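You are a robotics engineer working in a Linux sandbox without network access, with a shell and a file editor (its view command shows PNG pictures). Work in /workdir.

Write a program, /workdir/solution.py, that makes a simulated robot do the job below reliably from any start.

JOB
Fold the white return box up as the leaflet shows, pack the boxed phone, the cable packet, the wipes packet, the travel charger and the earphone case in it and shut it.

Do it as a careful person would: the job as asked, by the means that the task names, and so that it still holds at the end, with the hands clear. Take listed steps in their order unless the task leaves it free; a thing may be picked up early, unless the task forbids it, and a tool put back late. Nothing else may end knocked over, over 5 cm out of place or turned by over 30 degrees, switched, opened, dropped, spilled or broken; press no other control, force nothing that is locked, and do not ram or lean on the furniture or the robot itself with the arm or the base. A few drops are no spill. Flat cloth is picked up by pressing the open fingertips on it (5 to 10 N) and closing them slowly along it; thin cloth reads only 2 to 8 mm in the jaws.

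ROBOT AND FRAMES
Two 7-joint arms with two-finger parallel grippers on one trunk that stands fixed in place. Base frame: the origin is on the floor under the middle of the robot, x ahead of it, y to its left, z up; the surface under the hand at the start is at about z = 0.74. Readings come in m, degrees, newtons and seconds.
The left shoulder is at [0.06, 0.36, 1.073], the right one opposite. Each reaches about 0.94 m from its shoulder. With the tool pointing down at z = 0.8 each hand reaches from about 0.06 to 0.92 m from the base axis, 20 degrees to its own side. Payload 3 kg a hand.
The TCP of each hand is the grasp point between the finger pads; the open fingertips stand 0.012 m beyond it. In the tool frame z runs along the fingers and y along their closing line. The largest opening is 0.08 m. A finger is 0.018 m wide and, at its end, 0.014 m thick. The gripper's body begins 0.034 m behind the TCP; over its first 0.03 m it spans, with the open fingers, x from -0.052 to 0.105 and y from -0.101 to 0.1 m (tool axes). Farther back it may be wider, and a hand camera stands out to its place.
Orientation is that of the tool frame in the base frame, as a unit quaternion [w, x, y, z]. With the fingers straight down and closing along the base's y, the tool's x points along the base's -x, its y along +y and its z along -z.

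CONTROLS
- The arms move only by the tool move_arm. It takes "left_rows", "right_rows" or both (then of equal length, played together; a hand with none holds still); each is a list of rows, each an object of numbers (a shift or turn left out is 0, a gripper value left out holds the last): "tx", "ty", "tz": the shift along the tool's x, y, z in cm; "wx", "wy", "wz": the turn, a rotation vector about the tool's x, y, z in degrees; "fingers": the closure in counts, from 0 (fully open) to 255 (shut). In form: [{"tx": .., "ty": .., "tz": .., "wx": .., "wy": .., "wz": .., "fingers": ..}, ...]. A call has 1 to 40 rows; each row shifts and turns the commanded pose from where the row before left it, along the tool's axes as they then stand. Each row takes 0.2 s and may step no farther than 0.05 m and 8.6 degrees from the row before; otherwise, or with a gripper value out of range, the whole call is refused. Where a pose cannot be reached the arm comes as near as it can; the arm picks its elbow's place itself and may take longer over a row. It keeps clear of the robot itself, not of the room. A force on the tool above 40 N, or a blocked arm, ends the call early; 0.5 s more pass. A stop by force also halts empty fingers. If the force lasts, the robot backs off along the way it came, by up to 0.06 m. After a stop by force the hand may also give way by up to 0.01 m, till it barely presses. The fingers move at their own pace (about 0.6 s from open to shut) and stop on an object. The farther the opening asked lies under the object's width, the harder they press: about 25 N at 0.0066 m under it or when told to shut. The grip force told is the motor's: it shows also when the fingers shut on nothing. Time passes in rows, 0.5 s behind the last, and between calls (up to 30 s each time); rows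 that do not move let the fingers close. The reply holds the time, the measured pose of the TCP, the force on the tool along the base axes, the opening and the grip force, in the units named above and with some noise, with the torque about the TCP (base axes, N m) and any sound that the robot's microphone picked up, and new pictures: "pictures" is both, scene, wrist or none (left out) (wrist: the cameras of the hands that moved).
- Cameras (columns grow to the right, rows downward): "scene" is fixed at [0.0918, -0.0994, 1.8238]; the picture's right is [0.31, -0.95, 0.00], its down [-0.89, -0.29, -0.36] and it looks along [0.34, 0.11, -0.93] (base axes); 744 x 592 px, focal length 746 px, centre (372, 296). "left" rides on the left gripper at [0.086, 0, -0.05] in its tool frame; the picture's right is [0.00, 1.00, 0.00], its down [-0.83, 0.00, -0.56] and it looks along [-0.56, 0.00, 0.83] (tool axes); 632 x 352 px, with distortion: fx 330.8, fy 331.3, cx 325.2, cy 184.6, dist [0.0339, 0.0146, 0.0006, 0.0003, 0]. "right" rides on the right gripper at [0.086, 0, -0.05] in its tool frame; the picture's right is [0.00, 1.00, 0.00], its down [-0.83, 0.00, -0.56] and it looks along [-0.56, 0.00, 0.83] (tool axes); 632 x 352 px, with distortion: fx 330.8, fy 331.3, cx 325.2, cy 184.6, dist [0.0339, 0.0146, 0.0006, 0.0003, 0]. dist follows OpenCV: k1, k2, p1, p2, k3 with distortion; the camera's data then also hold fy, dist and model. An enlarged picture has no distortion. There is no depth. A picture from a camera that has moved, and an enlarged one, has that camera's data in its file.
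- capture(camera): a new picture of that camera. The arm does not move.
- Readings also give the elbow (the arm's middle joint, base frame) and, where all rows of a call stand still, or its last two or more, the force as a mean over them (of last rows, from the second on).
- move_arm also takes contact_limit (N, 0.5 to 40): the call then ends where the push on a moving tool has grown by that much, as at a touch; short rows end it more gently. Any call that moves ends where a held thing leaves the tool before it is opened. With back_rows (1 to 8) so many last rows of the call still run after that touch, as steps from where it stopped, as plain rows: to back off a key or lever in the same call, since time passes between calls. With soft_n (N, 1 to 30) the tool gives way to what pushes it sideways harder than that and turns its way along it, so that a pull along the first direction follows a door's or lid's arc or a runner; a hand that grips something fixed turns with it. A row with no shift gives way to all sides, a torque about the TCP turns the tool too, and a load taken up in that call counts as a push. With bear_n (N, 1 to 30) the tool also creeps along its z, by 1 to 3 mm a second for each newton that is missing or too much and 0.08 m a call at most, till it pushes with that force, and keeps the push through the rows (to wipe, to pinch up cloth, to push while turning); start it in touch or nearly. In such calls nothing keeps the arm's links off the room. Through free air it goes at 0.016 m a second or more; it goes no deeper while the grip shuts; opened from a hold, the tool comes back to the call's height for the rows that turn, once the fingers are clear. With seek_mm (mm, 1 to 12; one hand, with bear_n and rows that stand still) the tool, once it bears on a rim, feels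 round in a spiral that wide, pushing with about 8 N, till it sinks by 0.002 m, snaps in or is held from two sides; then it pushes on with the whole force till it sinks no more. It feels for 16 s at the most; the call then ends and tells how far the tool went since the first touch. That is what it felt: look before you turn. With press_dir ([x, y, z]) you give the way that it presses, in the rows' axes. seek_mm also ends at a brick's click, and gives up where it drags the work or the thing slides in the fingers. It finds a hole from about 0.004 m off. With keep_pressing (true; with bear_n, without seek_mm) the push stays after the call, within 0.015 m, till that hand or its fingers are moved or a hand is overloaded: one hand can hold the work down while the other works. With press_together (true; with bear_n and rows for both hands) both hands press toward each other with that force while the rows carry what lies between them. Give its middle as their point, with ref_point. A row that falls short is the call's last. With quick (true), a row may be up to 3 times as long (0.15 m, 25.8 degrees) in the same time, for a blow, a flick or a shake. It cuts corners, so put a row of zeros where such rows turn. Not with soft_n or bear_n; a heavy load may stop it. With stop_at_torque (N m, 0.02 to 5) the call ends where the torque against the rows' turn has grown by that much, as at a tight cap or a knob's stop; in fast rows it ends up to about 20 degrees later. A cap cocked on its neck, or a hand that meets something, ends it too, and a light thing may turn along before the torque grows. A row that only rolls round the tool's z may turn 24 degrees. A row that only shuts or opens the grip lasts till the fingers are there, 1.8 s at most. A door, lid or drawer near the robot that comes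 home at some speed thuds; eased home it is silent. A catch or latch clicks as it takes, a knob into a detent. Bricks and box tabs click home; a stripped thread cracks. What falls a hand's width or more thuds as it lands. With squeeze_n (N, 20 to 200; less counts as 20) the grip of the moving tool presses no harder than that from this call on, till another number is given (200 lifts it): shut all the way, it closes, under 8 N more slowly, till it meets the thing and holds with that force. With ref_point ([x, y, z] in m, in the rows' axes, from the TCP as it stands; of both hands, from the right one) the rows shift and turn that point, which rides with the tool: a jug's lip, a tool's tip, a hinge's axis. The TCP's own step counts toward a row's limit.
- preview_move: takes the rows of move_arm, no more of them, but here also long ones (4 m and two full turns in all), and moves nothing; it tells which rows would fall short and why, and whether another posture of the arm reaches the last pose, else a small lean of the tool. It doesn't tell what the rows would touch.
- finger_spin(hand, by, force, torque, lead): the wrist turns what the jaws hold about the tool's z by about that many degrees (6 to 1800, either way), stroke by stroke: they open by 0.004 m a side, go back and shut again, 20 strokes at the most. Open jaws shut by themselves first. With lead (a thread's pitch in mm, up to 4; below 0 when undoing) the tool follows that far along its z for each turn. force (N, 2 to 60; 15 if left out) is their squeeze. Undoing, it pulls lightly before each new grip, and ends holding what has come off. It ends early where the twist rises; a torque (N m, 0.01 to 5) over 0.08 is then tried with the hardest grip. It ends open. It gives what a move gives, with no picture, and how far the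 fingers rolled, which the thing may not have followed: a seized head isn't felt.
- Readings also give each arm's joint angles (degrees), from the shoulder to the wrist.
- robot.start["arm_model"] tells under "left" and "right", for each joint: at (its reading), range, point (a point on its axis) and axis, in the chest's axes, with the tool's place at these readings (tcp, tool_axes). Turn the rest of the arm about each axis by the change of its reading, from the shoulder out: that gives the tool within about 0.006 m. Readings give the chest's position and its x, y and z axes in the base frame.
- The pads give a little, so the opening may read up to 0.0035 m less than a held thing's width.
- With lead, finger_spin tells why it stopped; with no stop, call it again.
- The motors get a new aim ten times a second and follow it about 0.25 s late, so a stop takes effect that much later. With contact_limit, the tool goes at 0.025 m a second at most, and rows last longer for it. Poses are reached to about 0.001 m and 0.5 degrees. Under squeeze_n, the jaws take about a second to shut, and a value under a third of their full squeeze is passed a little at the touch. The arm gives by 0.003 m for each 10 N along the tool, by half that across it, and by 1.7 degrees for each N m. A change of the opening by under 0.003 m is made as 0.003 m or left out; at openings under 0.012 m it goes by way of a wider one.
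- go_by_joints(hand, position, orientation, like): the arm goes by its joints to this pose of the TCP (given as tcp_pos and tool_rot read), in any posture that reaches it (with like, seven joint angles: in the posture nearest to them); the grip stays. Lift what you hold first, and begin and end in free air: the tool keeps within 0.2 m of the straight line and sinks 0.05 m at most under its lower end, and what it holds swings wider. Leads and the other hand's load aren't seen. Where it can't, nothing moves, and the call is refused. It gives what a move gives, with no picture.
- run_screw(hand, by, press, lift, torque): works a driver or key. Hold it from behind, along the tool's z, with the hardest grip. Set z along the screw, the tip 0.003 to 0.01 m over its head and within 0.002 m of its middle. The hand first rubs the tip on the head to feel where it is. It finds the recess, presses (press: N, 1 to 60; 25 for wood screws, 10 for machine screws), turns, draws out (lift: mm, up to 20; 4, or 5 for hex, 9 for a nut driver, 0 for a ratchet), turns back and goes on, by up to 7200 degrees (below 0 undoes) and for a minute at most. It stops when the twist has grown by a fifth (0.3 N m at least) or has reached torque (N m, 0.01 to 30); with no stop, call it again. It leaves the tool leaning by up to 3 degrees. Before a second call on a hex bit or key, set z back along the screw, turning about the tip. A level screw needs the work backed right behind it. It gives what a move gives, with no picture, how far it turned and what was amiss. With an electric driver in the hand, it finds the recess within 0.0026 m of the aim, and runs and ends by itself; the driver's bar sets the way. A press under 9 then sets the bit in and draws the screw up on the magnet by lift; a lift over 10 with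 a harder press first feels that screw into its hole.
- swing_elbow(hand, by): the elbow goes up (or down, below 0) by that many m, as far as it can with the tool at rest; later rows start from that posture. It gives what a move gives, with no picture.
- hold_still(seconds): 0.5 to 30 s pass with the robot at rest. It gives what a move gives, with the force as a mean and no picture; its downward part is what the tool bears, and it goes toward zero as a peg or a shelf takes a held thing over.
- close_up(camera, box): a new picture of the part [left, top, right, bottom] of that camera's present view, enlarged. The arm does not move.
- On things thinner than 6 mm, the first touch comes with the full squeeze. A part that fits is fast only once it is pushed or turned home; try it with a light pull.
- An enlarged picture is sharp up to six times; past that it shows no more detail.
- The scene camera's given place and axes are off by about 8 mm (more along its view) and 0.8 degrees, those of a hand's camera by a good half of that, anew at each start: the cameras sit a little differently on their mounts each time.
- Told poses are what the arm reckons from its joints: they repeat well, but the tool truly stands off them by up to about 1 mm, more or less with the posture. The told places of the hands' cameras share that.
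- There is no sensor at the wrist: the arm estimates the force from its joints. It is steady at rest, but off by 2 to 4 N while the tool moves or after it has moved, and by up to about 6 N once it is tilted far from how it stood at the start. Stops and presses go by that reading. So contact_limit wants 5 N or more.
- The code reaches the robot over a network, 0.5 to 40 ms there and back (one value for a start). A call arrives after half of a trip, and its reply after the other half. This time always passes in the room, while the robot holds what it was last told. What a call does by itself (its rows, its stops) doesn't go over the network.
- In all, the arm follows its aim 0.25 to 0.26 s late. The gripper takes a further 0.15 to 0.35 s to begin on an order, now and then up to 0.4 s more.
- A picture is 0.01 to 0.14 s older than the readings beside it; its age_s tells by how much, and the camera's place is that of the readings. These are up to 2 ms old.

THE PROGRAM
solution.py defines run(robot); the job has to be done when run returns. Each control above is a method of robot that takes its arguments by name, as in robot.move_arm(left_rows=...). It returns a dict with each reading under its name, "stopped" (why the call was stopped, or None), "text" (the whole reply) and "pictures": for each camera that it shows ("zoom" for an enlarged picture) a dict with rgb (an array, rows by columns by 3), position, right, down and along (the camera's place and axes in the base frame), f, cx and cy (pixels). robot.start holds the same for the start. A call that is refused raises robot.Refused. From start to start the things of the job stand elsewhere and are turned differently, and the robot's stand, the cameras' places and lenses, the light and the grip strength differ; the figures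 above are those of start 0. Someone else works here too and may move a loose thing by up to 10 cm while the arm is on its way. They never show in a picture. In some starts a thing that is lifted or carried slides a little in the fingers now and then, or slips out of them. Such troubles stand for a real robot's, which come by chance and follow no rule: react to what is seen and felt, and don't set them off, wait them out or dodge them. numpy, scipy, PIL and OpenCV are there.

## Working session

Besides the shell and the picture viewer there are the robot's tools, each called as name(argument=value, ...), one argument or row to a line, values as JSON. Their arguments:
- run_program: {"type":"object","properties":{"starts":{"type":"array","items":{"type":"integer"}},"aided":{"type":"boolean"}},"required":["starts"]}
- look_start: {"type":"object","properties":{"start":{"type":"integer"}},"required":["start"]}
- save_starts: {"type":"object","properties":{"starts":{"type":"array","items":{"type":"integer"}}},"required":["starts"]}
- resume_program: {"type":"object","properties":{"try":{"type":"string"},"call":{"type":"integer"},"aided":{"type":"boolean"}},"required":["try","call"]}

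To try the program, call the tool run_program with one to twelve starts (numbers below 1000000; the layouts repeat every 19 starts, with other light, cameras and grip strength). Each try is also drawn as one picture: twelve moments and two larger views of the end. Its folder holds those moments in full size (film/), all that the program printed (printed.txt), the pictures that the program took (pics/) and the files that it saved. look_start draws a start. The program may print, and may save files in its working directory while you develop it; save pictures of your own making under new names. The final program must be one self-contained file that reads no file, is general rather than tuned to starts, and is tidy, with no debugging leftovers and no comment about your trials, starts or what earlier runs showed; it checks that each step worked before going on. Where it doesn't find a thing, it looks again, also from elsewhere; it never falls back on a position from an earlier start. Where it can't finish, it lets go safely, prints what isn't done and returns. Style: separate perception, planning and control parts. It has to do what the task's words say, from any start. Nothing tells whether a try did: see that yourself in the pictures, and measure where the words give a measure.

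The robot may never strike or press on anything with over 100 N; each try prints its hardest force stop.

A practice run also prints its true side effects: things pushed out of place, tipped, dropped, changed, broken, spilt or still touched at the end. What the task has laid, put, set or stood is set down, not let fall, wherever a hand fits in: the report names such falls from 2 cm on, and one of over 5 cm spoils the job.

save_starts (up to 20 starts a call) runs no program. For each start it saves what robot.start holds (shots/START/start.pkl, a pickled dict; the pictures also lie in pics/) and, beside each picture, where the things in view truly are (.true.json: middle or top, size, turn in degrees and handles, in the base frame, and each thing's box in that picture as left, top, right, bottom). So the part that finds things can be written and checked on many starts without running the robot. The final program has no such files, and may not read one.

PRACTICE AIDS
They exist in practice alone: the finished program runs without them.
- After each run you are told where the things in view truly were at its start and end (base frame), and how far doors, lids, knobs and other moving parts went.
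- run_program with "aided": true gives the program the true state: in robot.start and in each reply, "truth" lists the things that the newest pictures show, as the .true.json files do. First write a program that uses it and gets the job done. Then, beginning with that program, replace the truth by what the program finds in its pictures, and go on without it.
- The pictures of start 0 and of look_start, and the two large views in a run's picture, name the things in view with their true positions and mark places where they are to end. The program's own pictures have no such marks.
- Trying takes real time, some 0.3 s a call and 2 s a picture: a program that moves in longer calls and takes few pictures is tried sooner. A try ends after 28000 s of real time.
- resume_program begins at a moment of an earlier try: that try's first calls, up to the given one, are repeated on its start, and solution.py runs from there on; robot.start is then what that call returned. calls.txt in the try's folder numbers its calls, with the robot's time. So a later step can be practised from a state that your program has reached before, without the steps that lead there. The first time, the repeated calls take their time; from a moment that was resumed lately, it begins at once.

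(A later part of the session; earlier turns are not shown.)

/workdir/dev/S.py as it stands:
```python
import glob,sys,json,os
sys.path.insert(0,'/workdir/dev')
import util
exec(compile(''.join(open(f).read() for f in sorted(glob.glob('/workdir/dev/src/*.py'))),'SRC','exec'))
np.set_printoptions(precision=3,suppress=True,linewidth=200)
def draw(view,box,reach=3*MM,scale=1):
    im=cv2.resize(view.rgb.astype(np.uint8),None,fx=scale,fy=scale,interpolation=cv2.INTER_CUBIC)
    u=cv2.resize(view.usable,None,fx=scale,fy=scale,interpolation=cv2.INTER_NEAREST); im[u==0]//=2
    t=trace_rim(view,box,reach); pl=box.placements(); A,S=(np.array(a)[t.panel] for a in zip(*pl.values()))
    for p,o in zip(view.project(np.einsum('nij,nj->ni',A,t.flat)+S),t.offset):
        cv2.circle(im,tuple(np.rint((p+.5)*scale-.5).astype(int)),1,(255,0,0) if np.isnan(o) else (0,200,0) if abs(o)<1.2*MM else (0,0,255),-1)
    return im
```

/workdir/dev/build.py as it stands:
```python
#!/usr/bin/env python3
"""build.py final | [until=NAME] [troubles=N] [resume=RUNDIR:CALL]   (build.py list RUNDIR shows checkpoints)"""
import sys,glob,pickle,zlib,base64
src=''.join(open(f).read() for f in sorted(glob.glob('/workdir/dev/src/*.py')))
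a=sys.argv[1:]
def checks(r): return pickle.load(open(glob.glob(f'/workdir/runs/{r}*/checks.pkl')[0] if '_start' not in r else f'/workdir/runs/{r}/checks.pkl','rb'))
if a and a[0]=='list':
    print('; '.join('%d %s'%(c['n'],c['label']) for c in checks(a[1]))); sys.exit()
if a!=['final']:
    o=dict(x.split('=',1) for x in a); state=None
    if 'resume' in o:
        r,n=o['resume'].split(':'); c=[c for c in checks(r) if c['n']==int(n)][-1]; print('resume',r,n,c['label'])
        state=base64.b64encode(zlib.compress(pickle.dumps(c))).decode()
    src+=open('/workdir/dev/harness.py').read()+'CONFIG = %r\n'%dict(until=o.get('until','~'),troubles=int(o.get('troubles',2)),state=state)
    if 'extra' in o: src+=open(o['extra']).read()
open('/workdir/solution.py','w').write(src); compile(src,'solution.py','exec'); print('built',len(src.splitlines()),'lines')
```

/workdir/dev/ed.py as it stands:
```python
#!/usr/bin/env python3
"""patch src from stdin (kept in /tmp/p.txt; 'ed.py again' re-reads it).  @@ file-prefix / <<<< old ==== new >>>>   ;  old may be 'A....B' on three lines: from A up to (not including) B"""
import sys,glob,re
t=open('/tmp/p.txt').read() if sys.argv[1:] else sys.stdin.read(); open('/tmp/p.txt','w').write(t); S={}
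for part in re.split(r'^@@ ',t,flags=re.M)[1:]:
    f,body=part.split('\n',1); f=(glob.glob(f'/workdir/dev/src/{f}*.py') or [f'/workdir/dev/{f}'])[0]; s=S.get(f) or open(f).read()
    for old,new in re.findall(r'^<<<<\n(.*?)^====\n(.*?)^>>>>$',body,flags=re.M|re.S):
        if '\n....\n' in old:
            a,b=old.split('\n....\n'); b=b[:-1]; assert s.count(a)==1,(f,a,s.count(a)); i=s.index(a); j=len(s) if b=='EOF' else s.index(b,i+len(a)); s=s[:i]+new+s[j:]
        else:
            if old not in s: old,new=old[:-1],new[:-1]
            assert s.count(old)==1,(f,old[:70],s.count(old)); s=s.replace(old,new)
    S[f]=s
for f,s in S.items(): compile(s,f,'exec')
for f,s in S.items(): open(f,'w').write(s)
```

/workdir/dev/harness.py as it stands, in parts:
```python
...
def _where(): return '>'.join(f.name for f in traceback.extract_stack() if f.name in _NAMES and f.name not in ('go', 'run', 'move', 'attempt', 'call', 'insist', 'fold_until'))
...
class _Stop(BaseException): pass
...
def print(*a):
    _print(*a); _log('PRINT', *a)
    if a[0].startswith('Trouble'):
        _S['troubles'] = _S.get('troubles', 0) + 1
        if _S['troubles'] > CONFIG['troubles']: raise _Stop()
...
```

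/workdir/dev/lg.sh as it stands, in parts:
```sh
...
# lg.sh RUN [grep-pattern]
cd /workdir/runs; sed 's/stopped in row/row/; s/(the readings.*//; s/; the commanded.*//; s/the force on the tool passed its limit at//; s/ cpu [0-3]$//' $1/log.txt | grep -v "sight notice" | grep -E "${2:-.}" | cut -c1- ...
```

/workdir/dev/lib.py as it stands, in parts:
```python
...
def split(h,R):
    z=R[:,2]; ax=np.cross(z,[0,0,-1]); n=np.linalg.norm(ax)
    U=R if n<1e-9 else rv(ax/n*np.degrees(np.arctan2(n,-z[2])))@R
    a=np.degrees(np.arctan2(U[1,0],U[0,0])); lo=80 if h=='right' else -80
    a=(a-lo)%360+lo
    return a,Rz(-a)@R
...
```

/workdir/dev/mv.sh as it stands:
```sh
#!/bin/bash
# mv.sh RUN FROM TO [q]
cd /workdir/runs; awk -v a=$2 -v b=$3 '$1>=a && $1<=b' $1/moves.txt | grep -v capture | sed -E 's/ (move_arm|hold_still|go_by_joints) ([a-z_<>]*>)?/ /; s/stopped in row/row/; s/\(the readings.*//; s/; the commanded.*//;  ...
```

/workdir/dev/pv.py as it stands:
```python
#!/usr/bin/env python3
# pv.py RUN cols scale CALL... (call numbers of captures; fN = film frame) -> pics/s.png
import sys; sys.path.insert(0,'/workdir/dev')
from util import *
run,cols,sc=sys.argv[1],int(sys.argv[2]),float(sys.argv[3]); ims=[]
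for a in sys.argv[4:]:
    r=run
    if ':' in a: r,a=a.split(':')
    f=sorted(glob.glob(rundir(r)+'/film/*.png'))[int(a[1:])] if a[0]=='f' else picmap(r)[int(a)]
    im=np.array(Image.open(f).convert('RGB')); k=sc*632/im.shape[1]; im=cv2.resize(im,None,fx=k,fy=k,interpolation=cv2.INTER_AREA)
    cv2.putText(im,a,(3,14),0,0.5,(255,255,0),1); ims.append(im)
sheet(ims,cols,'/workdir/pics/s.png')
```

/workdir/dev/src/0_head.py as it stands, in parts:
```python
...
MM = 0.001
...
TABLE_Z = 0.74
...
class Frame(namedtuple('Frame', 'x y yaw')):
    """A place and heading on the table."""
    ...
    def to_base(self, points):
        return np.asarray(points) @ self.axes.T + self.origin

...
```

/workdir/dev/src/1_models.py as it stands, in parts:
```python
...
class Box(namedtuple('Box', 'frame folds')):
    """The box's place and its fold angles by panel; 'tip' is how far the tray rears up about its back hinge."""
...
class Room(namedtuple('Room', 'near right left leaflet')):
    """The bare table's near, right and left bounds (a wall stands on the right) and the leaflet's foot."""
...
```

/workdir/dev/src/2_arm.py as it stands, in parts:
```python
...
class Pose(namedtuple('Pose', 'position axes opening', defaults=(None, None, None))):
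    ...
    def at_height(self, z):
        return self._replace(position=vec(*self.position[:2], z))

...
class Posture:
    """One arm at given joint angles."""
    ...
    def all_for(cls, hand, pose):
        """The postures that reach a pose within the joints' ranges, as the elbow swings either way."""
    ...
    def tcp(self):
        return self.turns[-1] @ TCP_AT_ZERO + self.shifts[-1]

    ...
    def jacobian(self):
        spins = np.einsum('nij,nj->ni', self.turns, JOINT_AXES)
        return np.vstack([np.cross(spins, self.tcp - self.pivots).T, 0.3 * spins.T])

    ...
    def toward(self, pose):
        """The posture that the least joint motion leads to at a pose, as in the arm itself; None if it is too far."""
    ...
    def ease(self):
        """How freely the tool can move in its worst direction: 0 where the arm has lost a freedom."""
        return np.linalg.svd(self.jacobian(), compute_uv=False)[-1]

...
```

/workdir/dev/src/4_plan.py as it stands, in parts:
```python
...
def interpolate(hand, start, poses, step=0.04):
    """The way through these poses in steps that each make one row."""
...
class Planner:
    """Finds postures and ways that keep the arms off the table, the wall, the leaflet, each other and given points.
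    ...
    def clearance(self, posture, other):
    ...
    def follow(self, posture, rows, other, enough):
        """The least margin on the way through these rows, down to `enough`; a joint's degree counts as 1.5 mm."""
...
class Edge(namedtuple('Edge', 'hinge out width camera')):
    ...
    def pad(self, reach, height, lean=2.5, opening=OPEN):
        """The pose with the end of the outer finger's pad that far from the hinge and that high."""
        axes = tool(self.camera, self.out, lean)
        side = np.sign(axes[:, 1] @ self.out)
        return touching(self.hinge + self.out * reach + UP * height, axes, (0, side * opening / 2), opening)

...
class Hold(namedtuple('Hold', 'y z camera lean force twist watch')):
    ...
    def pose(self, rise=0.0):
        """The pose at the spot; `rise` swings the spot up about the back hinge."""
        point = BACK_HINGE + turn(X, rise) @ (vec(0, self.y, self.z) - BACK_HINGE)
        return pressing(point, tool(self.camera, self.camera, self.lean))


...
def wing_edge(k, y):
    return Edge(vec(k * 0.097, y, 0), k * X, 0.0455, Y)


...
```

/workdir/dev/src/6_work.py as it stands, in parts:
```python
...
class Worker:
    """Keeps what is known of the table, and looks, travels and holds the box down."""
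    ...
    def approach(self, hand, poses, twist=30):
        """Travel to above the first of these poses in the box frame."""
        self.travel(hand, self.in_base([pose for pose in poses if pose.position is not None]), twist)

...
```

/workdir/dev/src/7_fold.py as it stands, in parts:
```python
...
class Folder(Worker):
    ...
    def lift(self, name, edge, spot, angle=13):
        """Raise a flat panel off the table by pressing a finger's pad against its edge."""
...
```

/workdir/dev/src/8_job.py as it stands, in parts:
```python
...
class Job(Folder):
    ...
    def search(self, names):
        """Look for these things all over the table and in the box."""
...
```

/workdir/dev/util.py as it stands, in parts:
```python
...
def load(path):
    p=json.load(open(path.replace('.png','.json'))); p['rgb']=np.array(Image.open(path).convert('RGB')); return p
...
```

```bash
cd /workdir/dev; ./mv.sh 071_start38 415 432 q | cut -c1-150; echo; ./mv.sh 071_start38 450 457 q| cut -c1-150; echo; ./mv.sh 071_start38 474 479 q| cut -c1-150; echo;  ./mv.sh 071_start38 496 516 q| cut -c1-150
```

```text
416 t642.0 swing r [39.8 290.3 208.0] F[1 -1 -1] w79.8 q[-12 -21 30 158 16 41 5]
419 t645.2 swing l [0.3 162.2 204.4] F[-2 2 1] w80.0 q[-4 29 54 122 -13 23 -38]
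421 t647.4 press l [-0.3 144.4 107.4] F[-0 1 1] w80.0 q[3 38 42 123 -19 12 -38]
422 t651.5 press l [0.3 161.4 22.8] F[-1 1 0] w80.0 q[14 49 32 117 -22 6 -36]
423 t652.2 press l [0.1 161.4 19.5] F[-1 0 1] w80.0 q[14 49 31 116 -22 5 -36]
424 t653.1 press l [-0.0 161.7 17.4] F[3 -4 14] w80.0 q[14 49 31 116 -22 5 -36]
425 t654.2 press l [-0.0 161.6 17.2] F[4 -4 26] w80.0 q[14 50 31 116 -22 5 -36]
427 t656.2 swing H[5 -4 27] T[-0.3 -0.3 0.1] | r [69.9 256.0 159.2] F[1 -0 1] w79.8 q[-5 -15 31 164 13 29 -30]
428 t657.7 swing H[5 -4 27] T[-0.3 -0.4 0.1] | r [110.0 225.3 117.8] F[1 -0 1] w79.8 q[1 -9 33 169 12 18 -67]
429 t659.0 lift H[5 -5 27] T[-0.3 -0.3 0.1] | r [110.4 225.2 34.8] F[1 0 1] w79.8 q[8 15 9 161 -60 4 -13]
430 t660.3 lift H[4 -4 26] T[-0.3 -0.4 0.1] | r [110.3 226.4 14.0] F[-6 -0 15] w78.9 q[14 20 2 157 -69 1 -5]
431 t663.2 lift H[3 -3 25] T[-0.3 -0.4 0.1] | r [109.2 226.2 13.7] F[15 0 20] w80.0 q[12 20 4 157 -66 2 -7]
432 t664.2 lift H[-0 -0 3] T[-0.4 -0.1 0.1] | r [104.8 225.8 14.2] F[0 -0 2] w79.8 q[12 20 4 157 -66 2 -8] row 3 (right hand):  40 N

450 t692.4 press l [-0.1 161.7 17.3] F[3 -2 27] w80.0 q[14 50 31 116 -22 5 -36]
452 t694.5 swing H[2 -2 27] T[-0.6 -0.5 0.0] | r [92.8 265.8 196.5] F[1 -0 -0] w79.8 q[-2 -28 29 166 16 39 -31]
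453 t696.0 swing H[3 -2 28] T[-0.6 -0.5 0.0] | r [109.9 226.0 120.5] F[0 0 -1] w79.8 q[2 -10 32 169 13 18 -67]
454 t697.3 lift H[3 -1 28] T[-0.6 -0.5 -0.0] | r [110.3 225.4 34.9] F[1 -0 1] w79.8 q[7 15 10 160 -59 4 -13]
455 t698.6 lift H[3 -2 28] T[-0.6 -0.5 -0.0] | r [110.7 225.8 14.2] F[-4 -1 13] w79.1 q[15 20 1 157 -67 1 -6]
456 t701.5 lift H[2 -1 27] T[-0.6 -0.5 -0.0] | r [105.3 226.1 13.9] F[8 1 14] w80.0 q[13 20 4 157 -64 2 -9]
457 t702.5 lift H[-1 -2 4] T[-0.4 -0.1 0.0] | r [102.5 225.9 14.0] F[1 -0 1] w79.8 q[12 20 4 157 -63 2 -10] row 3 (right hand):  40 N

475 t727.0 swing H[3 -5 28] T[-0.2 -0.4 0.1] | r [69.4 256.3 164.3] F[-1 1 -0] w79.8 q[-5 -16 30 164 13 30 -31]
476 t728.6 swing H[2 -5 27] T[-0.2 -0.5 0.1] | r [111.2 225.7 118.1] F[-0 -1 -0] w79.8 q[2 -9 32 169 12 17 -67]
477 t729.8 lift H[3 -5 28] T[-0.2 -0.4 -0.0] | r [110.5 225.6 34.5] F[0 -0 0] w79.8 q[10 15 7 161 -57 3 -16]
478 t731.2 lift H[2 -4 27] T[-0.2 -0.4 -0.0] | r [111.0 225.8 13.7] F[-2 -1 15] w79.4 q[16 20 0 158 -65 0 -9]
479 t733.1 lift H[-4 0 4] T[-0.2 -0.3 -0.1] | r [108.6 226.1 14.0] F[1 0 1] w79.8 q[15 20 1 158 -63 1 -10] row 8 (right hand):  40 N

496 t760.5 press l [-0.7 162.2 17.6] F[-0 0 12] w79.8 q[12 51 33 115 -33 6 -28]
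497 t761.6 press l [-0.7 162.2 17.3] F[3 -3 26] w79.8 q[12 51 33 115 -33 6 -28]
499 t763.6 swing H[4 -3 26] T[-0.4 -0.3 0.0] | r [93.9 266.3 191.5] F[-0 -1 1] w79.8 q[-2 -26 29 166 16 38 -32]
500 t765.2 swing H[3 -3 26] T[-0.4 -0.3 0.0] | r [110.8 225.4 117.7] F[0 1 -0] w79.8 q[1 -9 33 169 12 17 -68]
501 t766.4 lift H[3 -4 26] T[-0.4 -0.3 -0.1] | r [109.9 225.3 34.3] F[2 -0 1] w79.8 q[9 15 8 160 -58 3 -15]
502 t767.8 lift H[2 -3 26] T[-0.4 -0.3 -0.0] | r [110.1 226.0 14.1] F[-5 -1 15] w79.1 q[15 20 0 157 -66 0 -8]
503 t770.7 lift H[1 -3 25] T[-0.4 -0.3 -0.0] | r [106.3 225.8 13.8] F[9 -2 14] w80.0 q[13 21 3 157 -63 1 -11]
504 t776.8 lift H[0 -3 24] T[-0.4 -0.3 0.1] | r [110.6 226.4 65.4] F[2 -0 0] w79.8 q[-11 7 34 165 -24 10 -44]
505 t778.0 rise H[1 -3 25] T[-0.4 -0.3 0.1] | r [112.0 226.4 118.1] F[2 0 1] w79.8 q[-11 -10 46 167 21 21 -75]
506 t779.2 swing H[1 -4 25] T[-0.4 -0.3 0.0] | r [-0.1 290.3 181.6] F[2 -0 2] w79.8 q[-21 -9 36 152 10 35 -83]
508 t781.2 swing H[1 -2 25] T[-0.4 -0.3 -0.0] | r [110.7 225.7 117.8] F[0 0 2] w79.8 q[0 -9 33 169 12 17 -68]
509 t782.6 lift H[1 -3 25] T[-0.4 -0.4 0.0] | r [110.5 226.1 34.5] F[-1 1 0] w79.8 q[8 15 8 160 -59 3 -15]
510 t783.9 lift H[1 -2 25] T[-0.4 -0.3 0.0] | r [110.6 226.0 14.2] F[-3 2 14] w79.1 q[15 20 1 157 -67 1 -7]
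511 t786.8 lift H[1 -2 25] T[-0.4 -0.3 -0.0] | r [103.6 226.2 13.8] F[5 1 13] w80.0 q[11 21 4 157 -63 2 -11]
512 t787.9 lift H[0 -2 25] T[-0.4 -0.3 0.0] | r [102.9 226.3 13.8] F[10 1 13] w80.0 q[11 21 5 157 -63 2 -12]
513 t794.1 lift H[-1 -2 24] T[-0.4 -0.4 0.1] | r [110.6 226.3 66.1] F[0 0 -0] w79.8 q[-12 7 34 165 -24 10 -44]
514 t796.1 rise H[-0 -1 25] T[-0.4 -0.3 0.1] | r [111.5 226.5 118.2] F[-2 0 0] w79.8 q[-15 -11 50 167 23 22 -76]
515 t798.1 swing H[0 -1 25] T[-0.4 -0.3 0.1] | r [0.3 289.3 181.5] F[2 0 -0] w79.8 q[-16 -8 31 152 8 35 -81]
```

```bash
cd /workdir/runs; for r in 071_start19 071_start27 071_start53 070_start34 070_start42 071_start49; do echo $r; grep "fold_lid_rims>bend>lift " $r/moves.txt | sed -E 's/ (move_arm|hold_still|go_by_joints) ([a-z_<>]*>)?/ /; s/stopped in row/row/; s/\(the readings.*//; s/H\[.*T\[[^]]*\]//; s/ \| / /; s/the force.*//' | sed -n '2,5p' | cut -c1-130; done; python3 ../dev/pv.py 071_start38 2 1 426 458 507 2>&1 | tail -1; ls 071_start38/film
```

```text
071_start19
434 t657.4 lift  r [109.9 226.1 14.2] F[-1 -1 8] w79.0 q[16 20 1 157 -67 1 -5]  
435 t660.3 lift  r [105.3 225.8 14.0] F[9 1 12] w80.0 q[13 21 4 157 -64 2 -9]  
436 t661.6 lift  r [102.3 226.4 13.9] F[1 0 0] w79.6 q[12 20 4 157 -63 2 -10] row 3 (right hand): 
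458 t695.2 lift  r [109.7 225.3 34.6] F[1 -1 0] w79.6 q[10 15 8 161 -57 3 -16]  
071_start27
379 t571.4 lift  r [109.9 225.5 14.4] F[-0 2 6] w79.9 q[17 22 3 153 -30 4 -41]  
380 t574.4 lift  r [102.6 225.6 14.2] F[4 1 7] w80.0 q[15 23 4 151 -29 5 -42]  
381 t575.5 lift  r [101.2 225.8 14.0] F[9 1 9] w80.0 q[14 23 5 151 -29 5 -42]  
382 t576.6 lift  r [101.0 225.8 13.9] F[16 2 11] w80.0 q[14 23 5 151 -29 5 -43]  
071_start53
379 t562.9 lift  r [110.3 225.9 14.4] F[2 -1 6] w80.0 q[26 20 -4 159 -23 -1 -42]  
380 t565.8 lift  r [103.6 225.6 14.2] F[8 -3 7] w80.0 q[23 21 -2 158 -23 0 -43]  
381 t566.9 lift  r [101.6 225.5 14.2] F[12 -3 8] w80.0 q[23 21 -1 157 -23 1 -43]  
382 t568.0 lift  r [101.3 225.5 14.2] F[21 -4 10] w80.2 q[23 21 -1 157 -23 1 -44]  
070_start34
393 t572.9 lift  r [110.4 226.0 14.5] F[-1 0 7] w79.7 q[25 20 -3 158 -18 -1 -49]  
394 t575.8 lift  r [103.5 225.5 13.9] F[4 -1 9] w80.1 q[23 21 -1 157 -18 1 -50]  
395 t576.9 lift  r [101.5 225.8 14.0] F[7 -4 10] w80.1 q[23 21 -1 156 -18 1 -50]  
396 t578.0 lift  r [101.2 225.8 14.0] F[15 -2 10] w80.1 q[23 21 -1 156 -18 1 -50]  
070_start42
408 t596.7 lift  r [109.4 225.9 14.7] F[-2 -1 7] w80.0 q[28 21 -3 157 -8 0 -56]  
409 t599.6 lift  r [103.4 225.5 14.3] F[5 0 6] w80.0 q[26 21 -2 156 -9 1 -56]  
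410 t600.8 lift  r [101.5 225.6 14.1] F[6 -1 9] w80.0 q[26 21 -2 156 -9 1 -56]  
411 t601.9 lift  r [101.3 225.5 14.1] F[13 -3 11] w80.0 q[26 21 -2 156 -9 2 -57]  
071_start49
408 t590.8 lift  r [110.0 225.8 14.5] F[-0 2 6] w80.1 q[15 27 3 140 -13 10 -59]  
409 t593.7 lift  r [102.5 226.0 14.2] F[4 -3 7] w80.1 q[14 28 4 139 -12 11 -60]  
410 t594.8 lift  r [102.2 225.9 13.9] F[10 -2 10] w80.1 q[14 28 4 139 -12 12 -60]  
411 t595.9 lift  r [101.5 225.7 13.7] F[17 -2 10] w80.1 q[14 28 4 138 -12 12 -60]  
KeyError: 458
00_0s.png
01_41s.png
02_74s.png
03_141s.png
04_195s.png
05_274s.png
06_383s.png
07_533s.png
08_740s.png
09_868s.png
10_1016s.png
11_1176s.png
```

```bash
cd /workdir/dev; cat > t_post.py <<'EOF'
from S import *
import pickle
for h,q in (('right',[14,20,2,157,-69,1,-5]),('right',[25,20,-3,158,-18,-1,-49]),('right',[17,22,3,153,-30,4,-41]),('right',[28,21,-3,157,-8,0,-56]),('right',[15,27,3,140,-13,10,-59])):
    P=Posture(h,q); J=P.jacobian(); U,S_,V=np.linalg.svd(J); print(q,S_[-1].round(3),U[:,-1].round(2),P.pose().position)
c=[c for c in pickle.load(open('/workdir/runs/071_start38/checks.pkl','rb')) if 420<c['n']<445][0]
room=Room(*c['room'][:3],Frame(*c['room'][3])); box=Box(Frame(*c['box'][0]),c['box'][1]); print(box.frame)
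pl=Planner(room)
other=Posture('left',[14,50,31,116,-22,5,-36])
edge=wing_edge(1,0.226)
for dx in (0,0.015):
    f=box.frame._replace(x=box.frame.x+dx)
    w=[edge.pad(edge.width + 7 * MM, z * MM) for z in (50, 20, 8, 3, 0, -1.5)]+edge.lift(0,0,0,52)
    poses=[x.to_base(f) for x in w if x.position is not None]
    poses=[poses[0].at_height(TABLE_Z+.118)]+poses+[poses[-1].at_height(TABLE_Z+.118)]
    rows=interpolate('right',poses[0],poses,0.02)
    for po in sorted(Posture.all_for('right',poses[0]),key=lambda p:p.twist):
        ps=[po]
        for r in rows:
            n=ps[-1].toward(r)
            if n is None: break
            ps.append(n)
        low=min(ps,key=lambda p:p.tcp[2])
        print(po.joints.round(0),'m %.1f'%(1000*pl.follow(po,rows,other,-1)),'easemin %.3f'%min(p.ease() for p in ps),'clear %.0f'%(1000*min(pl.clearance(p,other) for p in ps)),low.joints.round(0),'%.3f'%low.ease())
EOF
python3 t_post.py | sed 's/\.\([] ]\)/\1/g; s/  */ /g'
```

```text
[14, 20, 2, 157, -69, 1, -5] 0.026 [-0.29 -0.08 -0.47 0.16 -0.81 -0.05] [ 0.354 -0.191 0.757]
[25, 20, -3, 158, -18, -1, -49] 0.054 [ 0.22 -0.08 0.2 0.6 0.73 0.08] [ 0.399 -0.197 0.758]
[17, 22, 3, 153, -30, 4, -41] 0.054 [ 0.24 -0.04 0.34 0.39 0.82 0.08] [ 0.415 -0.187 0.754]
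[28, 21, -3, 157, -8, 0, -56] 0.062 [ 0.16 -0.13 0.07 0.76 0.6 0.08] [ 0.402 -0.192 0.754]
[15, 27, 3, 140, -13, 10, -59] 0.083 [ 0.18 -0.17 0.16 0.73 0.59 0.17] [ 0.513 -0.196 0.76 ]
Frame(x=np.float64(0.46494242546753584), y=np.float64(0.03186466380521153), yaw=np.float64(178.99746967652175))
[ 97 -27 -81 164 -59 32 -18] m -89.7 easemin 0.028 clear -11 [ 147 -31 -136 154 -89 22 6] 0.065
[ 94 -21 -76 165 -53 28 -22] m -111.5 easemin 0.016 clear 12 [ 162 -26 -149 154 -85 13 5] 0.049
[ 90 -17 -71 166 -46 24 -26] m -125.9 easemin 0.011 clear 12 [ 171 -24 -158 154 -82 9 4] 0.041
[ 84 -15 -64 167 -40 22 -31] m -22.1 easemin 0.009 clear -22 [ 52 22 -7 156 69 1 -112] 0.027
[ 78 -13 -57 167 -34 21 -35] m -17.1 easemin 0.013 clear -17 [ 48 22 -4 157 65 -0 -110] 0.026
[ 72 -11 -49 168 -29 19 -38] m -4.9 easemin 0.014 clear -5 [ 43 21 0 158 57 -2 -103] 0.028
[ 65 -10 -41 168 -25 19 -41] m -4.4 easemin 0.016 clear 9 [ 38 21 3 160 45 -4 -94] 0.034
[ 58 -9 -33 168 -20 18 -44] m -4.0 easemin 0.020 clear 12 [ 36 20 2 162 32 -5 -83] 0.043
[ 51 -9 -25 169 -16 18 -47] m -3.4 easemin 0.026 clear 12 [ 35 20 0 163 19 -5 -73] 0.052
[ 44 -8 -17 169 -12 17 -50] m -3.2 easemin 0.028 clear 12 [ 34 20 -2 163 7 -5 -64] 0.058
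[ 37 -8 -8 169 -8 17 -53] m -3.0 easemin 0.030 clear 12 [ 34 20 -5 163 -5 -5 -55] 0.060
[ 30 -8 0 169 -4 17 -55] m -3.1 easemin 0.029 clear 12 [ 34 20 -8 163 -18 -5 -45] 0.054
[ 22 -8 8 169 -0 17 -58] m -3.2 easemin 0.028 clear 12 [ 33 20 -10 162 -31 -5 -34] 0.045
[ 15 -8 17 169 4 17 -61] m -3.5 easemin 0.025 clear 12 [ 30 21 -10 160 -46 -4 -23] 0.035
[ 8 -9 25 169 8 17 -64] m -4.5 easemin 0.015 clear 12 [ 24 21 -6 158 -60 -2 -11] 0.027
[ 1 -9 33 169 12 17 -67] m -3.6 easemin 0.024 clear 12 [ 13 21 2 156 -71 2 -3] 0.028
[ -5 -10 41 169 17 18 -70] m -4.1 easemin 0.019 clear 12 [ 4 22 11 155 -76 5 1] 0.033
[-12 -11 49 168 22 18 -73] m -4.5 easemin 0.015 clear 12 [ -4 23 18 154 -80 8 3] 0.038
[-18 -13 57 168 28 19 -77] m -4.8 easemin 0.012 clear 12 [ -9 24 23 154 -82 10 4] 0.041
[-24 -15 64 167 34 21 -82] m -172.5 easemin 0.010 clear -21 [-129 -22 174 156 68 1 -112] 0.027
[-28 -17 70 167 41 22 -86] m -174.2 easemin 0.008 clear -23 [-127 -22 172 156 69 1 -113] 0.027
[-33 -21 76 166 48 25 -91] m -129.6 easemin 0.015 clear -33 [-112 -24 159 154 79 7 -119] 0.036
[-36 -25 81 165 55 29 -96] m -102.2 easemin 0.024 clear -37 [ -94 -29 142 154 86 15 -122] 0.053
[ 99 -23 -82 163 -55 29 -22] m -95.9 easemin 0.025 clear 7 [ 151 -30 -140 152 -85 19 3] 0.061
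[ 96 -18 -78 164 -48 26 -26] m -114.7 easemin 0.020 clear 7 [ 164 -26 -151 152 -80 13 1] 0.049
[ 92 -15 -72 164 -41 23 -31] m -124.9 easemin 0.021 clear 7 [ 171 -24 -157 153 -78 10 -1] 0.043
[ 86 -12 -66 165 -35 21 -35] m -57.6 easemin 0.012 clear -26 [ 53 23 -11 155 65 3 -110] 0.032
[ 80 -10 -58 166 -29 20 -39] m -57.8 easemin 0.014 clear -23 [ 51 22 -9 155 62 2 -108] 0.031
[ 73 -9 -50 166 -25 19 -42] m -16.2 easemin 0.018 clear -16 [ 47 22 -5 156 57 0 -104] 0.032
[ 66 -8 -42 166 -20 19 -45] m -3.7 easemin 0.023 clear -1 [ 41 21 -2 158 47 -1 -96] 0.035
[ 59 -7 -34 166 -17 18 -48] m -3.5 easemin 0.025 clear 7 [ 37 21 -0 159 35 -3 -86] 0.042
[ 51 -7 -25 167 -13 18 -50] m -3.0 easemin 0.030 clear 7 [ 35 21 -1 160 22 -3 -77] 0.051
[ 44 -6 -17 167 -10 18 -52] m -2.7 easemin 0.033 clear 7 [ 34 20 -2 161 10 -4 -68] 0.058
[ 36 -6 -8 167 -7 17 -55] m -2.5 easemin 0.035 clear 7 [ 33 20 -4 161 -2 -4 -58] 0.061
[ 29 -6 -0 167 -4 17 -57] m -2.5 easemin 0.035 clear 7 [ 31 20 -6 161 -14 -3 -49] 0.057
[ 21 -6 8 167 -1 17 -59] m -2.7 easemin 0.033 clear 7 [ 30 20 -7 160 -26 -3 -40] 0.049
[ 13 -7 17 167 2 17 -61] m -3.1 easemin 0.029 clear 7 [ 27 21 -7 159 -39 -2 -29] 0.040
[ 6 -7 25 167 5 17 -63] m -5.1 easemin 0.009 clear 7 [ 21 21 -4 157 -52 -1 -19] 0.033
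[ -2 -7 34 167 9 18 -66] m -3.6 easemin 0.024 clear 7 [ 13 22 3 155 -63 2 -11] 0.031
[ -9 -8 42 167 13 18 -68] m -3.5 easemin 0.025 clear 7 [ 4 22 10 154 -70 5 -5] 0.034
[-16 -9 50 166 18 18 -72] m -3.8 easemin 0.022 clear 7 [ -3 23 17 153 -74 7 -2] 0.038
[-22 -10 58 166 23 19 -75] m -3.9 easemin 0.021 clear 7 [ -7 24 21 153 -76 9 -1] 0.041
[-28 -12 65 166 29 20 -79] m -3.9 easemin 0.021 clear 7 [-10 24 23 153 -78 10 -0] 0.044
[-33 -14 72 165 35 21 -84] m -155.8 easemin 0.009 clear -28 [-125 -23 168 154 66 3 -111] 0.032
[-37 -18 77 164 42 23 -89] m -136.6 easemin 0.012 clear -35 [-116 -24 160 153 73 6 -116] 0.037
[-40 -22 82 163 50 27 -94] m -108.4 easemin 0.024 clear -41 [-101 -28 147 152 81 13 -120] 0.049
```

```bash
cd /workdir/dev; cat > t_ease.py <<'EOF'
from S import *
import re,collections
out=collections.defaultdict(list)
for f in sorted(glob.glob('/workdir/runs/07[01]*/moves.txt')):
    run=f.split('/')[3]; hq=None; L=open(f).read().split('\n')
    for i,l in enumerate(L):
        if not l: continue
        w=l.split()[3]
        m=re.search(r' ([lr]) \[([^\]]*)\] F\[([^\]]*)\] w\S+ q\[([^\]]*)\]',l)
        if not m or 'hold_still' in l: continue
        P=Posture({'l':'left','r':'right'}[m[1]],list(map(int,m[4].split()))); p=list(map(float,m[2].split()))
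        if w.endswith('press'): hq=P
        if w.endswith('lift') and ('passed its limit' in l):
            print(run,l.split()[0],w,m[1],p,'ease %.3f holder %.3f'%(P.ease(),hq.ease()),hq.joints,re.search(r'row \d+ \(\w+',l)[0])
        if w.endswith('lift') and p[2]<16: out[w,int(np.sign(round(P.pose().position[0]-hq.pose().position[0],1)))].append((P.ease(),hq.ease()))
for k,v in out.items(): print(k,len(v),np.percentile(v,[0,10,50,90],axis=0).T.round(3).tolist())
EOF
python3 t_ease.py | sed 's/\.\([] ]\)/\1/g; s/  */ /g'; ./mv.sh 071_start49 108 135 | grep -v "swing\|rise" | cut -c1-130
```

```text
070_start22 115 fold_sides>lift l [112.5, -64.7, 14.0] ease 0.080 holder 0.102 [-15 64 49 107 -53 22 -31] row 2 (right
070_start22 137 fold_sides>lift l [112.4, -65.3, 14.3] ease 0.082 holder 0.103 [-15 65 49 107 -54 23 -30] row 6 (right
070_start24 77 fold_sides>lift r [-109.6, -64.0, 26.1] ease 0.087 holder 0.110 [-13 66 48 101 -47 25 -37] row 14 (left
070_start24 100 fold_sides>lift r [-111.5, -65.2, 14.7] ease 0.091 holder 0.110 [-13 66 48 100 -47 25 -37] row 8 (left
071_start19 436 fold_lid_rims>bend>lift r [102.3, 226.4, 13.9] ease 0.030 holder 0.105 [ 14 50 31 116 -22 6 -37] row 3 (right
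071_start38 127 fold_sides>lift l [112.5, -65.2, 22.0] ease 0.078 holder 0.063 [-18 59 49 126 -87 16 7] row 12 (right
071_start38 432 fold_lid_rims>bend>lift r [104.8, 225.8, 14.2] ease 0.029 holder 0.104 [ 14 50 31 116 -22 5 -36] row 3 (right
071_start38 457 fold_lid_rims>bend>lift r [102.5, 225.9, 14.0] ease 0.030 holder 0.104 [ 14 50 31 116 -22 5 -36] row 3 (right
071_start38 479 fold_lid_rims>bend>lift r [108.6, 226.1, 14.0] ease 0.028 holder 0.095 [ 12 51 33 115 -32 6 -28] row 8 (right
071_start48 107 fold_sides>lift l [-111.9, -66.9, 27.0] ease 0.114 holder 0.102 [-15 64 48 107 -53 22 -30] row 13 (right
071_start49 110 fold_sides>lift l [112.5, -64.4, 13.6] ease 0.092 holder 0.110 [-14 66 48 101 -47 25 -38] row 6 (right
071_start49 133 fold_sides>lift l [111.3, -65.8, 13.5] ease 0.092 holder 0.110 [-13 66 48 101 -47 25 -38] row 7 (right
('fold_sides>lift', -1) 127 [[0.067, 0.069, 0.079, 0.092], [0.063, 0.064, 0.102, 0.11]]
('fold_sides>lift', 1) 133 [[0.09, 0.097, 0.118, 0.128], [0.063, 0.065, 0.088, 0.11]]
('raise_front_wall>lift', 0) 86 [[0.062, 0.074, 0.1, 0.12], [0.071, 0.074, 0.101, 0.112]]
('raise_lid>lift', 0) 87 [[0.061, 0.065, 0.088, 0.114], [0.062, 0.078, 0.099, 0.111]]
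('fold_lid_rims>bend>lift', -1) 107 [[0.026, 0.029, 0.062, 0.084], [0.093, 0.1, 0.105, 0.111]]
('fold_lid_rims>bend>lift', 1) 122 [[0.11, 0.114, 0.124, 0.128], [0.093, 0.1, 0.109, 0.112]]
108 t135.6 lift l [113.6 -64.3 13.7] F[9 -2 8] w80.1 | H[5 1 25] T[0.3 -0.1 0.0]
109 t136.7 lift l [113.4 -64.3 13.6] F[15 -2 10] w80.1 | H[4 1 25] T[0.3 -0.1 0.0]
110 t138.3 lift l [112.5 -64.4 13.6] F[1 -0 2] w79.8 | H[-0 1 4] T[0.2 0.1 0.1] row 6 (right hand):  40 N
111 t139.0 let_go l [112.7 -64.4 13.7] F[0 0 1] w79.8
113 t140.8 let_go r [-0.5 -2.3 17.6] F[-1 1 4] w79.4
121 t148.3 press r [-0.2 -2.8 60.4] F[-0 1 1] w79.4
122 t150.2 press r [0.5 -2.8 23.1] F[1 0 0] w79.4
123 t150.9 press r [-0.4 -2.3 19.0] F[0 -1 2] w79.4
124 t151.8 press r [-0.5 -2.5 17.4] F[2 1 12] w79.4
125 t152.9 press r [-0.5 -2.5 17.1] F[6 4 27] w79.4
128 t155.4 lift l [122.9 -64.4 34.8] F[1 -1 1] w79.8 | H[7 4 28] T[0.4 -0.0 0.1]
129 t156.7 lift l [122.7 -64.6 13.8] F[0 -3 4] w79.8 | H[6 4 26] T[0.4 -0.1 0.1]
130 t159.6 lift l [114.8 -64.7 13.8] F[3 -1 6] w80.1 | H[6 4 26] T[0.4 -0.1 0.1]
131 t160.7 lift l [114.0 -64.7 13.6] F[8 -0 8] w80.1 | H[5 4 26] T[0.4 -0.0 0.1]
132 t161.8 lift l [113.7 -64.7 13.6] F[16 -1 8] w80.1 | H[5 3 26] T[0.4 -0.1 0.1]
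133 t163.5 lift l [111.3 -65.8 13.5] F[0 -1 2] w79.8 | H[0 -0 5] T[0.2 -0.0 0.0] row 7 (right hand):  40 N
134 t164.2 let_go l [111.3 -65.8 13.5] F[1 -2 3] w79.8
```

```bash
cd /workdir/dev; cat x_lift.py | head -40; python3 build.py list 071_start49 | cut -c1-400; sed -n 105,112p ../runs/071_start49/calls.txt
```

```text
_go = Worker.go
def go(self, hand, poses, **o):
    if 'lift' in _where() and len(poses) > 14:
        for i in range(0, 9): _go(self, hand, poses[i:i + 1], **o)
        return _go(self, hand, poses[9:], **o)
    return _go(self, hand, poses, **o)
Worker.go = go
0 STEP find the box; 7 STEP set up the cameras; 7 setting up the cameras; 37 STEP find the things; 39 STEP lay the flat box between the hands; 39 moving the flat box; 39 making room; 55 making room; 93 STEP fold the sides up; 93 folding the side; 114 folding the side; 137 folding the side; 158 folding the side; 167 folding the side; 176 folding the side; 196 folding the side; 204 STEP fold the fro
105 130.2 s move_arm
106 131.5 s move_arm
107 134.4 s move_arm
108 135.6 s move_arm
109 136.7 s move_arm
110 138.3 s move_arm
111 139.0 s move_arm
112 140.1 s move_arm
```

```bash
cd /workdir/dev; cat > x_lift2.py <<'EOF'
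_go = Worker.go
def go(self, hand, poses, **o):
    if 'lift' in _where() and len(poses) > 14:
        for i in range(0, 13): _go(self, hand, poses[i:i + 1], **o)
        _go(self, hand, poses[13:], **o)
        raise _Stop()
    return _go(self, hand, poses, **o)
Worker.go = go
EOF
python3 build.py troubles=0 resume=071_start49:93 extra=x_lift2.py
```

```text
resume 071_start49 93 folding the side
built 2414 lines
```

resume_program(
  try="071_start49",
  call=93,
  aided=true,
)

```text
start 49: the program ran to its end; ended at 149 s after 30 calls; force stops 0; side effects: rb box is still touched; picture: runs/072_start49/film.png
truly, at the start (base frame, m): white return box middle [0.616, -0.077, 0.741], turned -176.0 degrees; boxed phone middle [0.53, 0.256, 0.748], turned 130.0 degrees; white return box inside top [0.616, -0.079, 0.743], turned -176.0 degrees; cable packet middle [0.654, 0.289, 0.75], turned -129.0 degrees; wipes packet middle [0.818, -0.408, 0.749], turned 137.0 degrees; travel charger middle [0.734, -0.466, 0.751], turned 2.0 degrees; earphone case middle [0.632, -0.5, 0.751], turned -98.0 degrees; white return box right front ear middle [0.48, 0.02, 0.741], turned to -0.0 degrees (shut 90.0, open 0.0); white return box lid flap middle [0.639, -0.386, 0.741], turned to 0.0 degrees (shut 90.0, open 0.0); white return box wall top middle [0.605, 0.061, 0.741], turned to -0.0 degrees (shut 90.0, open 0.0); white return box right lid wing middle [0.515, -0.3, 0.741], turned to 0.0 degrees (shut 90.0, open 0.0); white return box inner wall middle [0.603, 0.09, 0.741], turned to -0.0 degrees (shut 90.0, open 0.0); white return box front wall middle [0.607, 0.031, 0.741], turned to -0.0 degrees (shut 90.0, open 0.0); white return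 box right side middle [0.488, -0.087, 0.741], turned to 0.0 degrees (shut 90.0, open 0.0); white return box lid middle [0.632, -0.288, 0.741], turned to 0.0 degrees (shut 90.0, open 0.0); white return box right back ear middle [0.496, -0.194, 0.741], turned to 0.0 degrees (shut 90.0, open 0.0)
truly, at the end (base frame, m): white return box middle [0.611, 0.032, 0.741], turned 180.0 degrees; boxed phone middle [0.524, 0.346, 0.748], turned 89.0 degrees; white return box inside top [0.611, 0.03, 0.743], turned 180.0 degrees; cable packet middle [0.66, 0.318, 0.75], turned -128.0 degrees; wipes packet middle [0.856, -0.445, 0.749], turned 137.0 degrees; travel charger middle [0.734, -0.466, 0.751], turned 2.0 degrees; earphone case middle [0.632, -0.5, 0.751], turned -98.0 degrees; white return box right front ear middle [0.485, 0.139, 0.749], turned to 0.1 degrees (shut 90.0, open 0.0); white return box right side middle [0.484, 0.032, 0.749], turned to 16.4 degrees (shut 90.0, open 0.0); white return box front wall middle [0.612, 0.14, 0.742], turned to 0.0 degrees (shut 90.0, open 0.0); white return box back wall middle [0.611, -0.077, 0.741], turned to 0.1 degrees (shut 90.0, open 0.0); white return box left side middle [0.74, 0.032, 0.742], turned to 0.1 degrees (shut 90.0, open 0.0); white return box wall top middle [0.612, 0.17, 0.742], turned to -0.1 degrees (shut 90.0, open 0.0); white return box inner wall middle [0.612, 0.199, 0.742], turned to 0.2 degrees (shut 90.0, open 0.0); white return box left front ear middle [0.74, 0.139, 0.742], turned to 0.0 degrees (shut 90.0, open 0.0); white return box left back ear middle [0.739, -0.076, 0.742], turned to 0.1 degrees (shut 90.0, open 0.0)
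truly, parts that move: white return box right front ear turns from 90 (shut) to 0 (open) degrees: -0 at the start, -0 to 0.1 on the way, 0.1 at the end; white return box lid flap turns from 90 (shut) to 0 (open) degrees: 0 at the start, 0 to 0.1 on the way, 0.1 at the end; white return box wall top turns from 90 (shut) to 0 (open) degrees: -0 at the start, -0.1 to -0 on the way, -0.1 at the end; white return box right lid wing turns from 90 (shut) to 0 (open) degrees: 0 at the start, 0 to 0 on the way, 0 at the end; white return box inner wall turns from 90 (shut) to 0 (open) degrees: -0 at the start, -0 to 0.2 on the way, 0.2 at the end; white return box front wall turns from 90 (shut) to 0 (open) degrees: -0 at the start, -0.1 to -0 on the way, 0 at the end; white return box right side turns from 90 (shut) to 0 (open) degrees: 0 at the start, 0 to 16.4 on the way, 16.4 at the end; white return box lid turns from 90 (shut) to 0 (open) degrees: 0 at the start, 0 to 0 on the way, -0 at the end
```

```bash
cd /workdir/dev; ./mv.sh 072_start49 100 130 | cut -c1-130
```

```text
100 t125.8 press r [-0.2 -3.1 18.9] F[1 -0 1] w79.4
101 t126.7 press r [-0.3 -2.8 17.5] F[3 2 11] w79.4
102 t127.8 press r [-0.3 -2.8 17.3] F[6 3 25] w79.4
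104 t129.2 swing l [122.9 -64.7 74.6] F[1 0 -0] w79.8 | H[6 2 25] T[0.1 -0.2 0.1]
105 t130.3 lift l [122.6 -65.3 33.7] F[-1 0 -1] w79.8 | H[6 2 25] T[0.1 -0.2 0.1]
106 t131.6 lift l [122.6 -65.2 14.0] F[-2 -1 5] w79.4 | H[6 2 25] T[0.1 -0.2 0.1]
107 t134.5 lift l [115.0 -64.4 13.8] F[6 0 6] w80.1 | H[5 2 25] T[0.1 -0.2 0.1]
108 t135.6 lift l [113.7 -64.3 13.6] F[9 -0 8] w80.1 | H[5 2 25] T[0.1 -0.2 0.1]
109 t136.7 lift l [113.5 -64.3 13.5] F[15 -1 9] w80.1 | H[5 2 24] T[0.1 -0.1 0.1]
110 t137.4 lift l [113.4 -64.3 13.5] F[17 -1 8] w80.1 | H[4 2 24] T[0.1 -0.2 0.1]
111 t138.1 lift l [113.4 -64.3 13.5] F[17 -1 8] w80.1 | H[4 2 24] T[0.1 -0.2 0.1]
112 t138.8 lift l [113.3 -64.3 13.5] F[16 -1 8] w80.1 | H[4 2 24] T[0.1 -0.2 0.1]
113 t139.5 lift l [113.2 -64.3 13.5] F[16 -1 5] w80.1 | H[4 2 24] T[0.1 -0.1 0.1]
114 t140.2 lift l [112.9 -64.4 13.5] F[15 -1 3] w80.1 | H[4 2 24] T[0.1 -0.1 0.1]
115 t140.9 lift l [112.2 -64.6 14.3] F[12 1 1] w80.1 | H[3 2 24] T[0.0 -0.2 -0.1]
116 t141.6 lift l [112.0 -64.6 15.9] F[12 2 -1] w80.1 | H[2 2 24] T[0.0 -0.2 -0.1]
117 t142.3 lift l [111.7 -64.9 17.2] F[11 1 -1] w80.1 | H[2 1 24] T[0.0 -0.2 -0.1]
118 t143.0 lift l [111.2 -64.8 18.3] F[10 2 -0] w80.1 | H[1 1 24] T[0.0 -0.2 -0.1]
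119 t143.7 lift l [111.1 -64.8 20.0] F[10 1 -1] w80.1 | H[1 1 24] T[0.0 -0.2 -0.1]
120 t144.4 lift l [110.3 -65.1 21.9] F[11 -0 -1] w80.1 | H[0 1 24] T[0.0 -0.2 -0.2]
121 t145.1 lift l [110.4 -64.8 24.0] F[12 -2 -1] w80.1 | H[0 1 24] T[0.0 -0.2 -0.1]
122 t145.8 lift l [109.4 -65.3 29.9] F[11 -2 0] w80.1 | H[-0 1 23] T[-0.0 -0.2 -0.2]
123 t149.3 lift l [122.4 -64.8 69.0] F[-1 0 0] w79.8 | H[-0 1 24] T[0.0 -0.2 -0.1]
```

```bash
cd /workdir/dev; python3 ed.py <<'END'
@@ 7
<<<<
attempt, done, 5)
====
attempt, done, 8)
>>>>
<<<<
            self.approach(hand, way_in + edge.lift(0, 0, 0, 52))
====
            cramped = hand == self.lid_hand and self.box.frame.to_base(edge.hinge)[0] < 0.385
            self.approach(hand, way_in + edge.lift(0, 0, 0, 52), 0 if cramped else 30)
>>>>
END
python3 build.py list 071_start38 | tr ';' '\n' | grep -i "wing\|push" | tr '\n' ';'; python3 build.py troubles=6 resume=071_start38:393 until="fold the lid's"
```

```text
 393 STEP fold the lid's wings and flap; 393 pushing the box out; 415 folding the wing; 415 folding the wing; 436 folding the wing; 461 folding the wing; 483 folding the wing; 507 folding the wing; 524 folding the wing; 524 folding the wing; 534 folding the wing;resume 071_start38 393 pushing the box out
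built 2407 lines
```

resume_program(
  try="071_start38",
  call=393,
  aided=true,
)

```text
start 38: the program ran to its end; ended at 783 s after 99 calls; force stops 1, the hardest at 40 N; side effects: rb box lid is still touched; picture: runs/073_start38/film.png
truly, at the start (base frame, m): white return box middle [0.462, 0.033, 0.741], turned 163.0 degrees; boxed phone middle [0.413, 0.399, 0.748], turned 134.0 degrees; white return box inside top [0.461, 0.031, 0.743], turned 163.0 degrees; cable packet middle [0.342, 0.261, 0.75], turned 105.0 degrees; wipes packet middle [0.598, -0.187, 0.749], turned 23.0 degrees; travel charger middle [0.551, -0.36, 0.751], turned -103.0 degrees; earphone case middle [0.347, -0.419, 0.751], turned 111.0 degrees; leaflet middle [0.757, 0.051, 0.873], turned -90.0 degrees; white return box left lid wing middle [0.513, -0.207, 0.741], turned to 0.0 degrees (shut 90.0, open 0.0); white return box inner wall middle [0.51, 0.193, 0.741], turned to -0.0 degrees (shut 90.0, open 0.0); white return box wall top middle [0.501, 0.165, 0.741], turned to -0.0 degrees (shut 90.0, open 0.0); white return box left front ear middle [0.615, 0.099, 0.741], turned to -0.0 degrees (shut 90.0, open 0.0); white return box front wall middle [0.493, 0.136, 0.741], turned to -0.0 degrees (shut 90.0, open 0.0); white return box left back ear middle [0.554, -0.107, 0.741], turned to 0.0 degrees (shut 90.0, open 0.0); white return box lid middle [0.401, -0.17, 0.741], turned to -0.0 degrees (shut 90.0, open 0.0); white return box lid flap middle [0.373, -0.264, 0.741], turned to 0.0 degrees (shut 90.0, open 0.0)
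truly, at the end (base frame, m): white return box middle [0.465, 0.02, 0.783], turned 179.0 degrees; boxed phone middle [0.413, 0.399, 0.748], turned 134.0 degrees; white return box inside top [0.465, 0.018, 0.783], turned 179.0 degrees; wipes packet middle [0.661, -0.291, 0.749], turned 22.0 degrees; white return box lid middle [0.463, -0.18, 0.741], turned to 1.9 degrees (shut 90.0, open 0.0); white return box back wall middle [0.464, -0.078, 0.742], turned to 27.3 degrees (shut 90.0, open 0.0); white return box left back ear middle [0.537, -0.062, 0.768], turned to 90.1 degrees (shut 90.0, open 0.0); white return box right back ear middle [0.393, -0.061, 0.767], turned to 88.1 degrees (shut 90.0, open 0.0); white return box left lid wing middle [0.562, -0.185, 0.762], turned to 85.7 degrees (shut 90.0, open 0.0); white return box right lid wing middle [0.366, -0.183, 0.762], turned to 88.9 degrees (shut 90.0, open 0.0); white return box lid flap middle [0.463, -0.268, 0.761], turned to 60.2 degrees (shut 90.0, open 0.0); white return box left side middle [0.567, 0.007, 0.806], turned to 89.0 degrees (shut 90.0, open 0.0); white return box right side middle [0.364, 0.008, 0.806], turned to 91.1 degrees (shut 90.0, open 0.0); white return box inner wall middle [0.466, 0.072, 0.843], turned to 93.3 degrees (shut 90.0, open 0.0); white return box wall top middle [0.465, 0.063, 0.868], turned to 85.9 degrees (shut 90.0, open 0.0); white return box front wall middle [0.466, 0.079, 0.846], turned to 89.5 degrees (shut 90.0, open 0.0)
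truly, parts that move: white return box left lid wing turns from 90 (shut) to 0 (open) degrees: 0 at the start, 0 to 146 on the way, 85.7 at the end; white return box inner wall turns from 90 (shut) to 0 (open) degrees: -0 at the start, -0 to 120.5 on the way, 93.3 at the end; white return box wall top turns from 90 (shut) to 0 (open) degrees: -0 at the start, -0 to 86.7 on the way, 85.9 at the end; white return box left front ear turns from 90 (shut) to 0 (open) degrees: -0 at the start, -27.9 to 154.1 on the way, 89.6 at the end; white return box front wall turns from 90 (shut) to 0 (open) degrees: -0 at the start, -0 to 90.8 on the way, 89.5 at the end; white return box left back ear turns from 90 (shut) to 0 (open) degrees: 0 at the start, -28.3 to 154 on the way, 90.1 at the end; white return box lid turns from 90 (shut) to 0 (open) degrees: -0 at the start, -0.1 to 19 on the way, 1.9 at the end; white return box lid flap turns from 90 (shut) to 0 (open) degrees: 0 at the start, -0.1 to 104.5 on the way, 60.2 at the end
```

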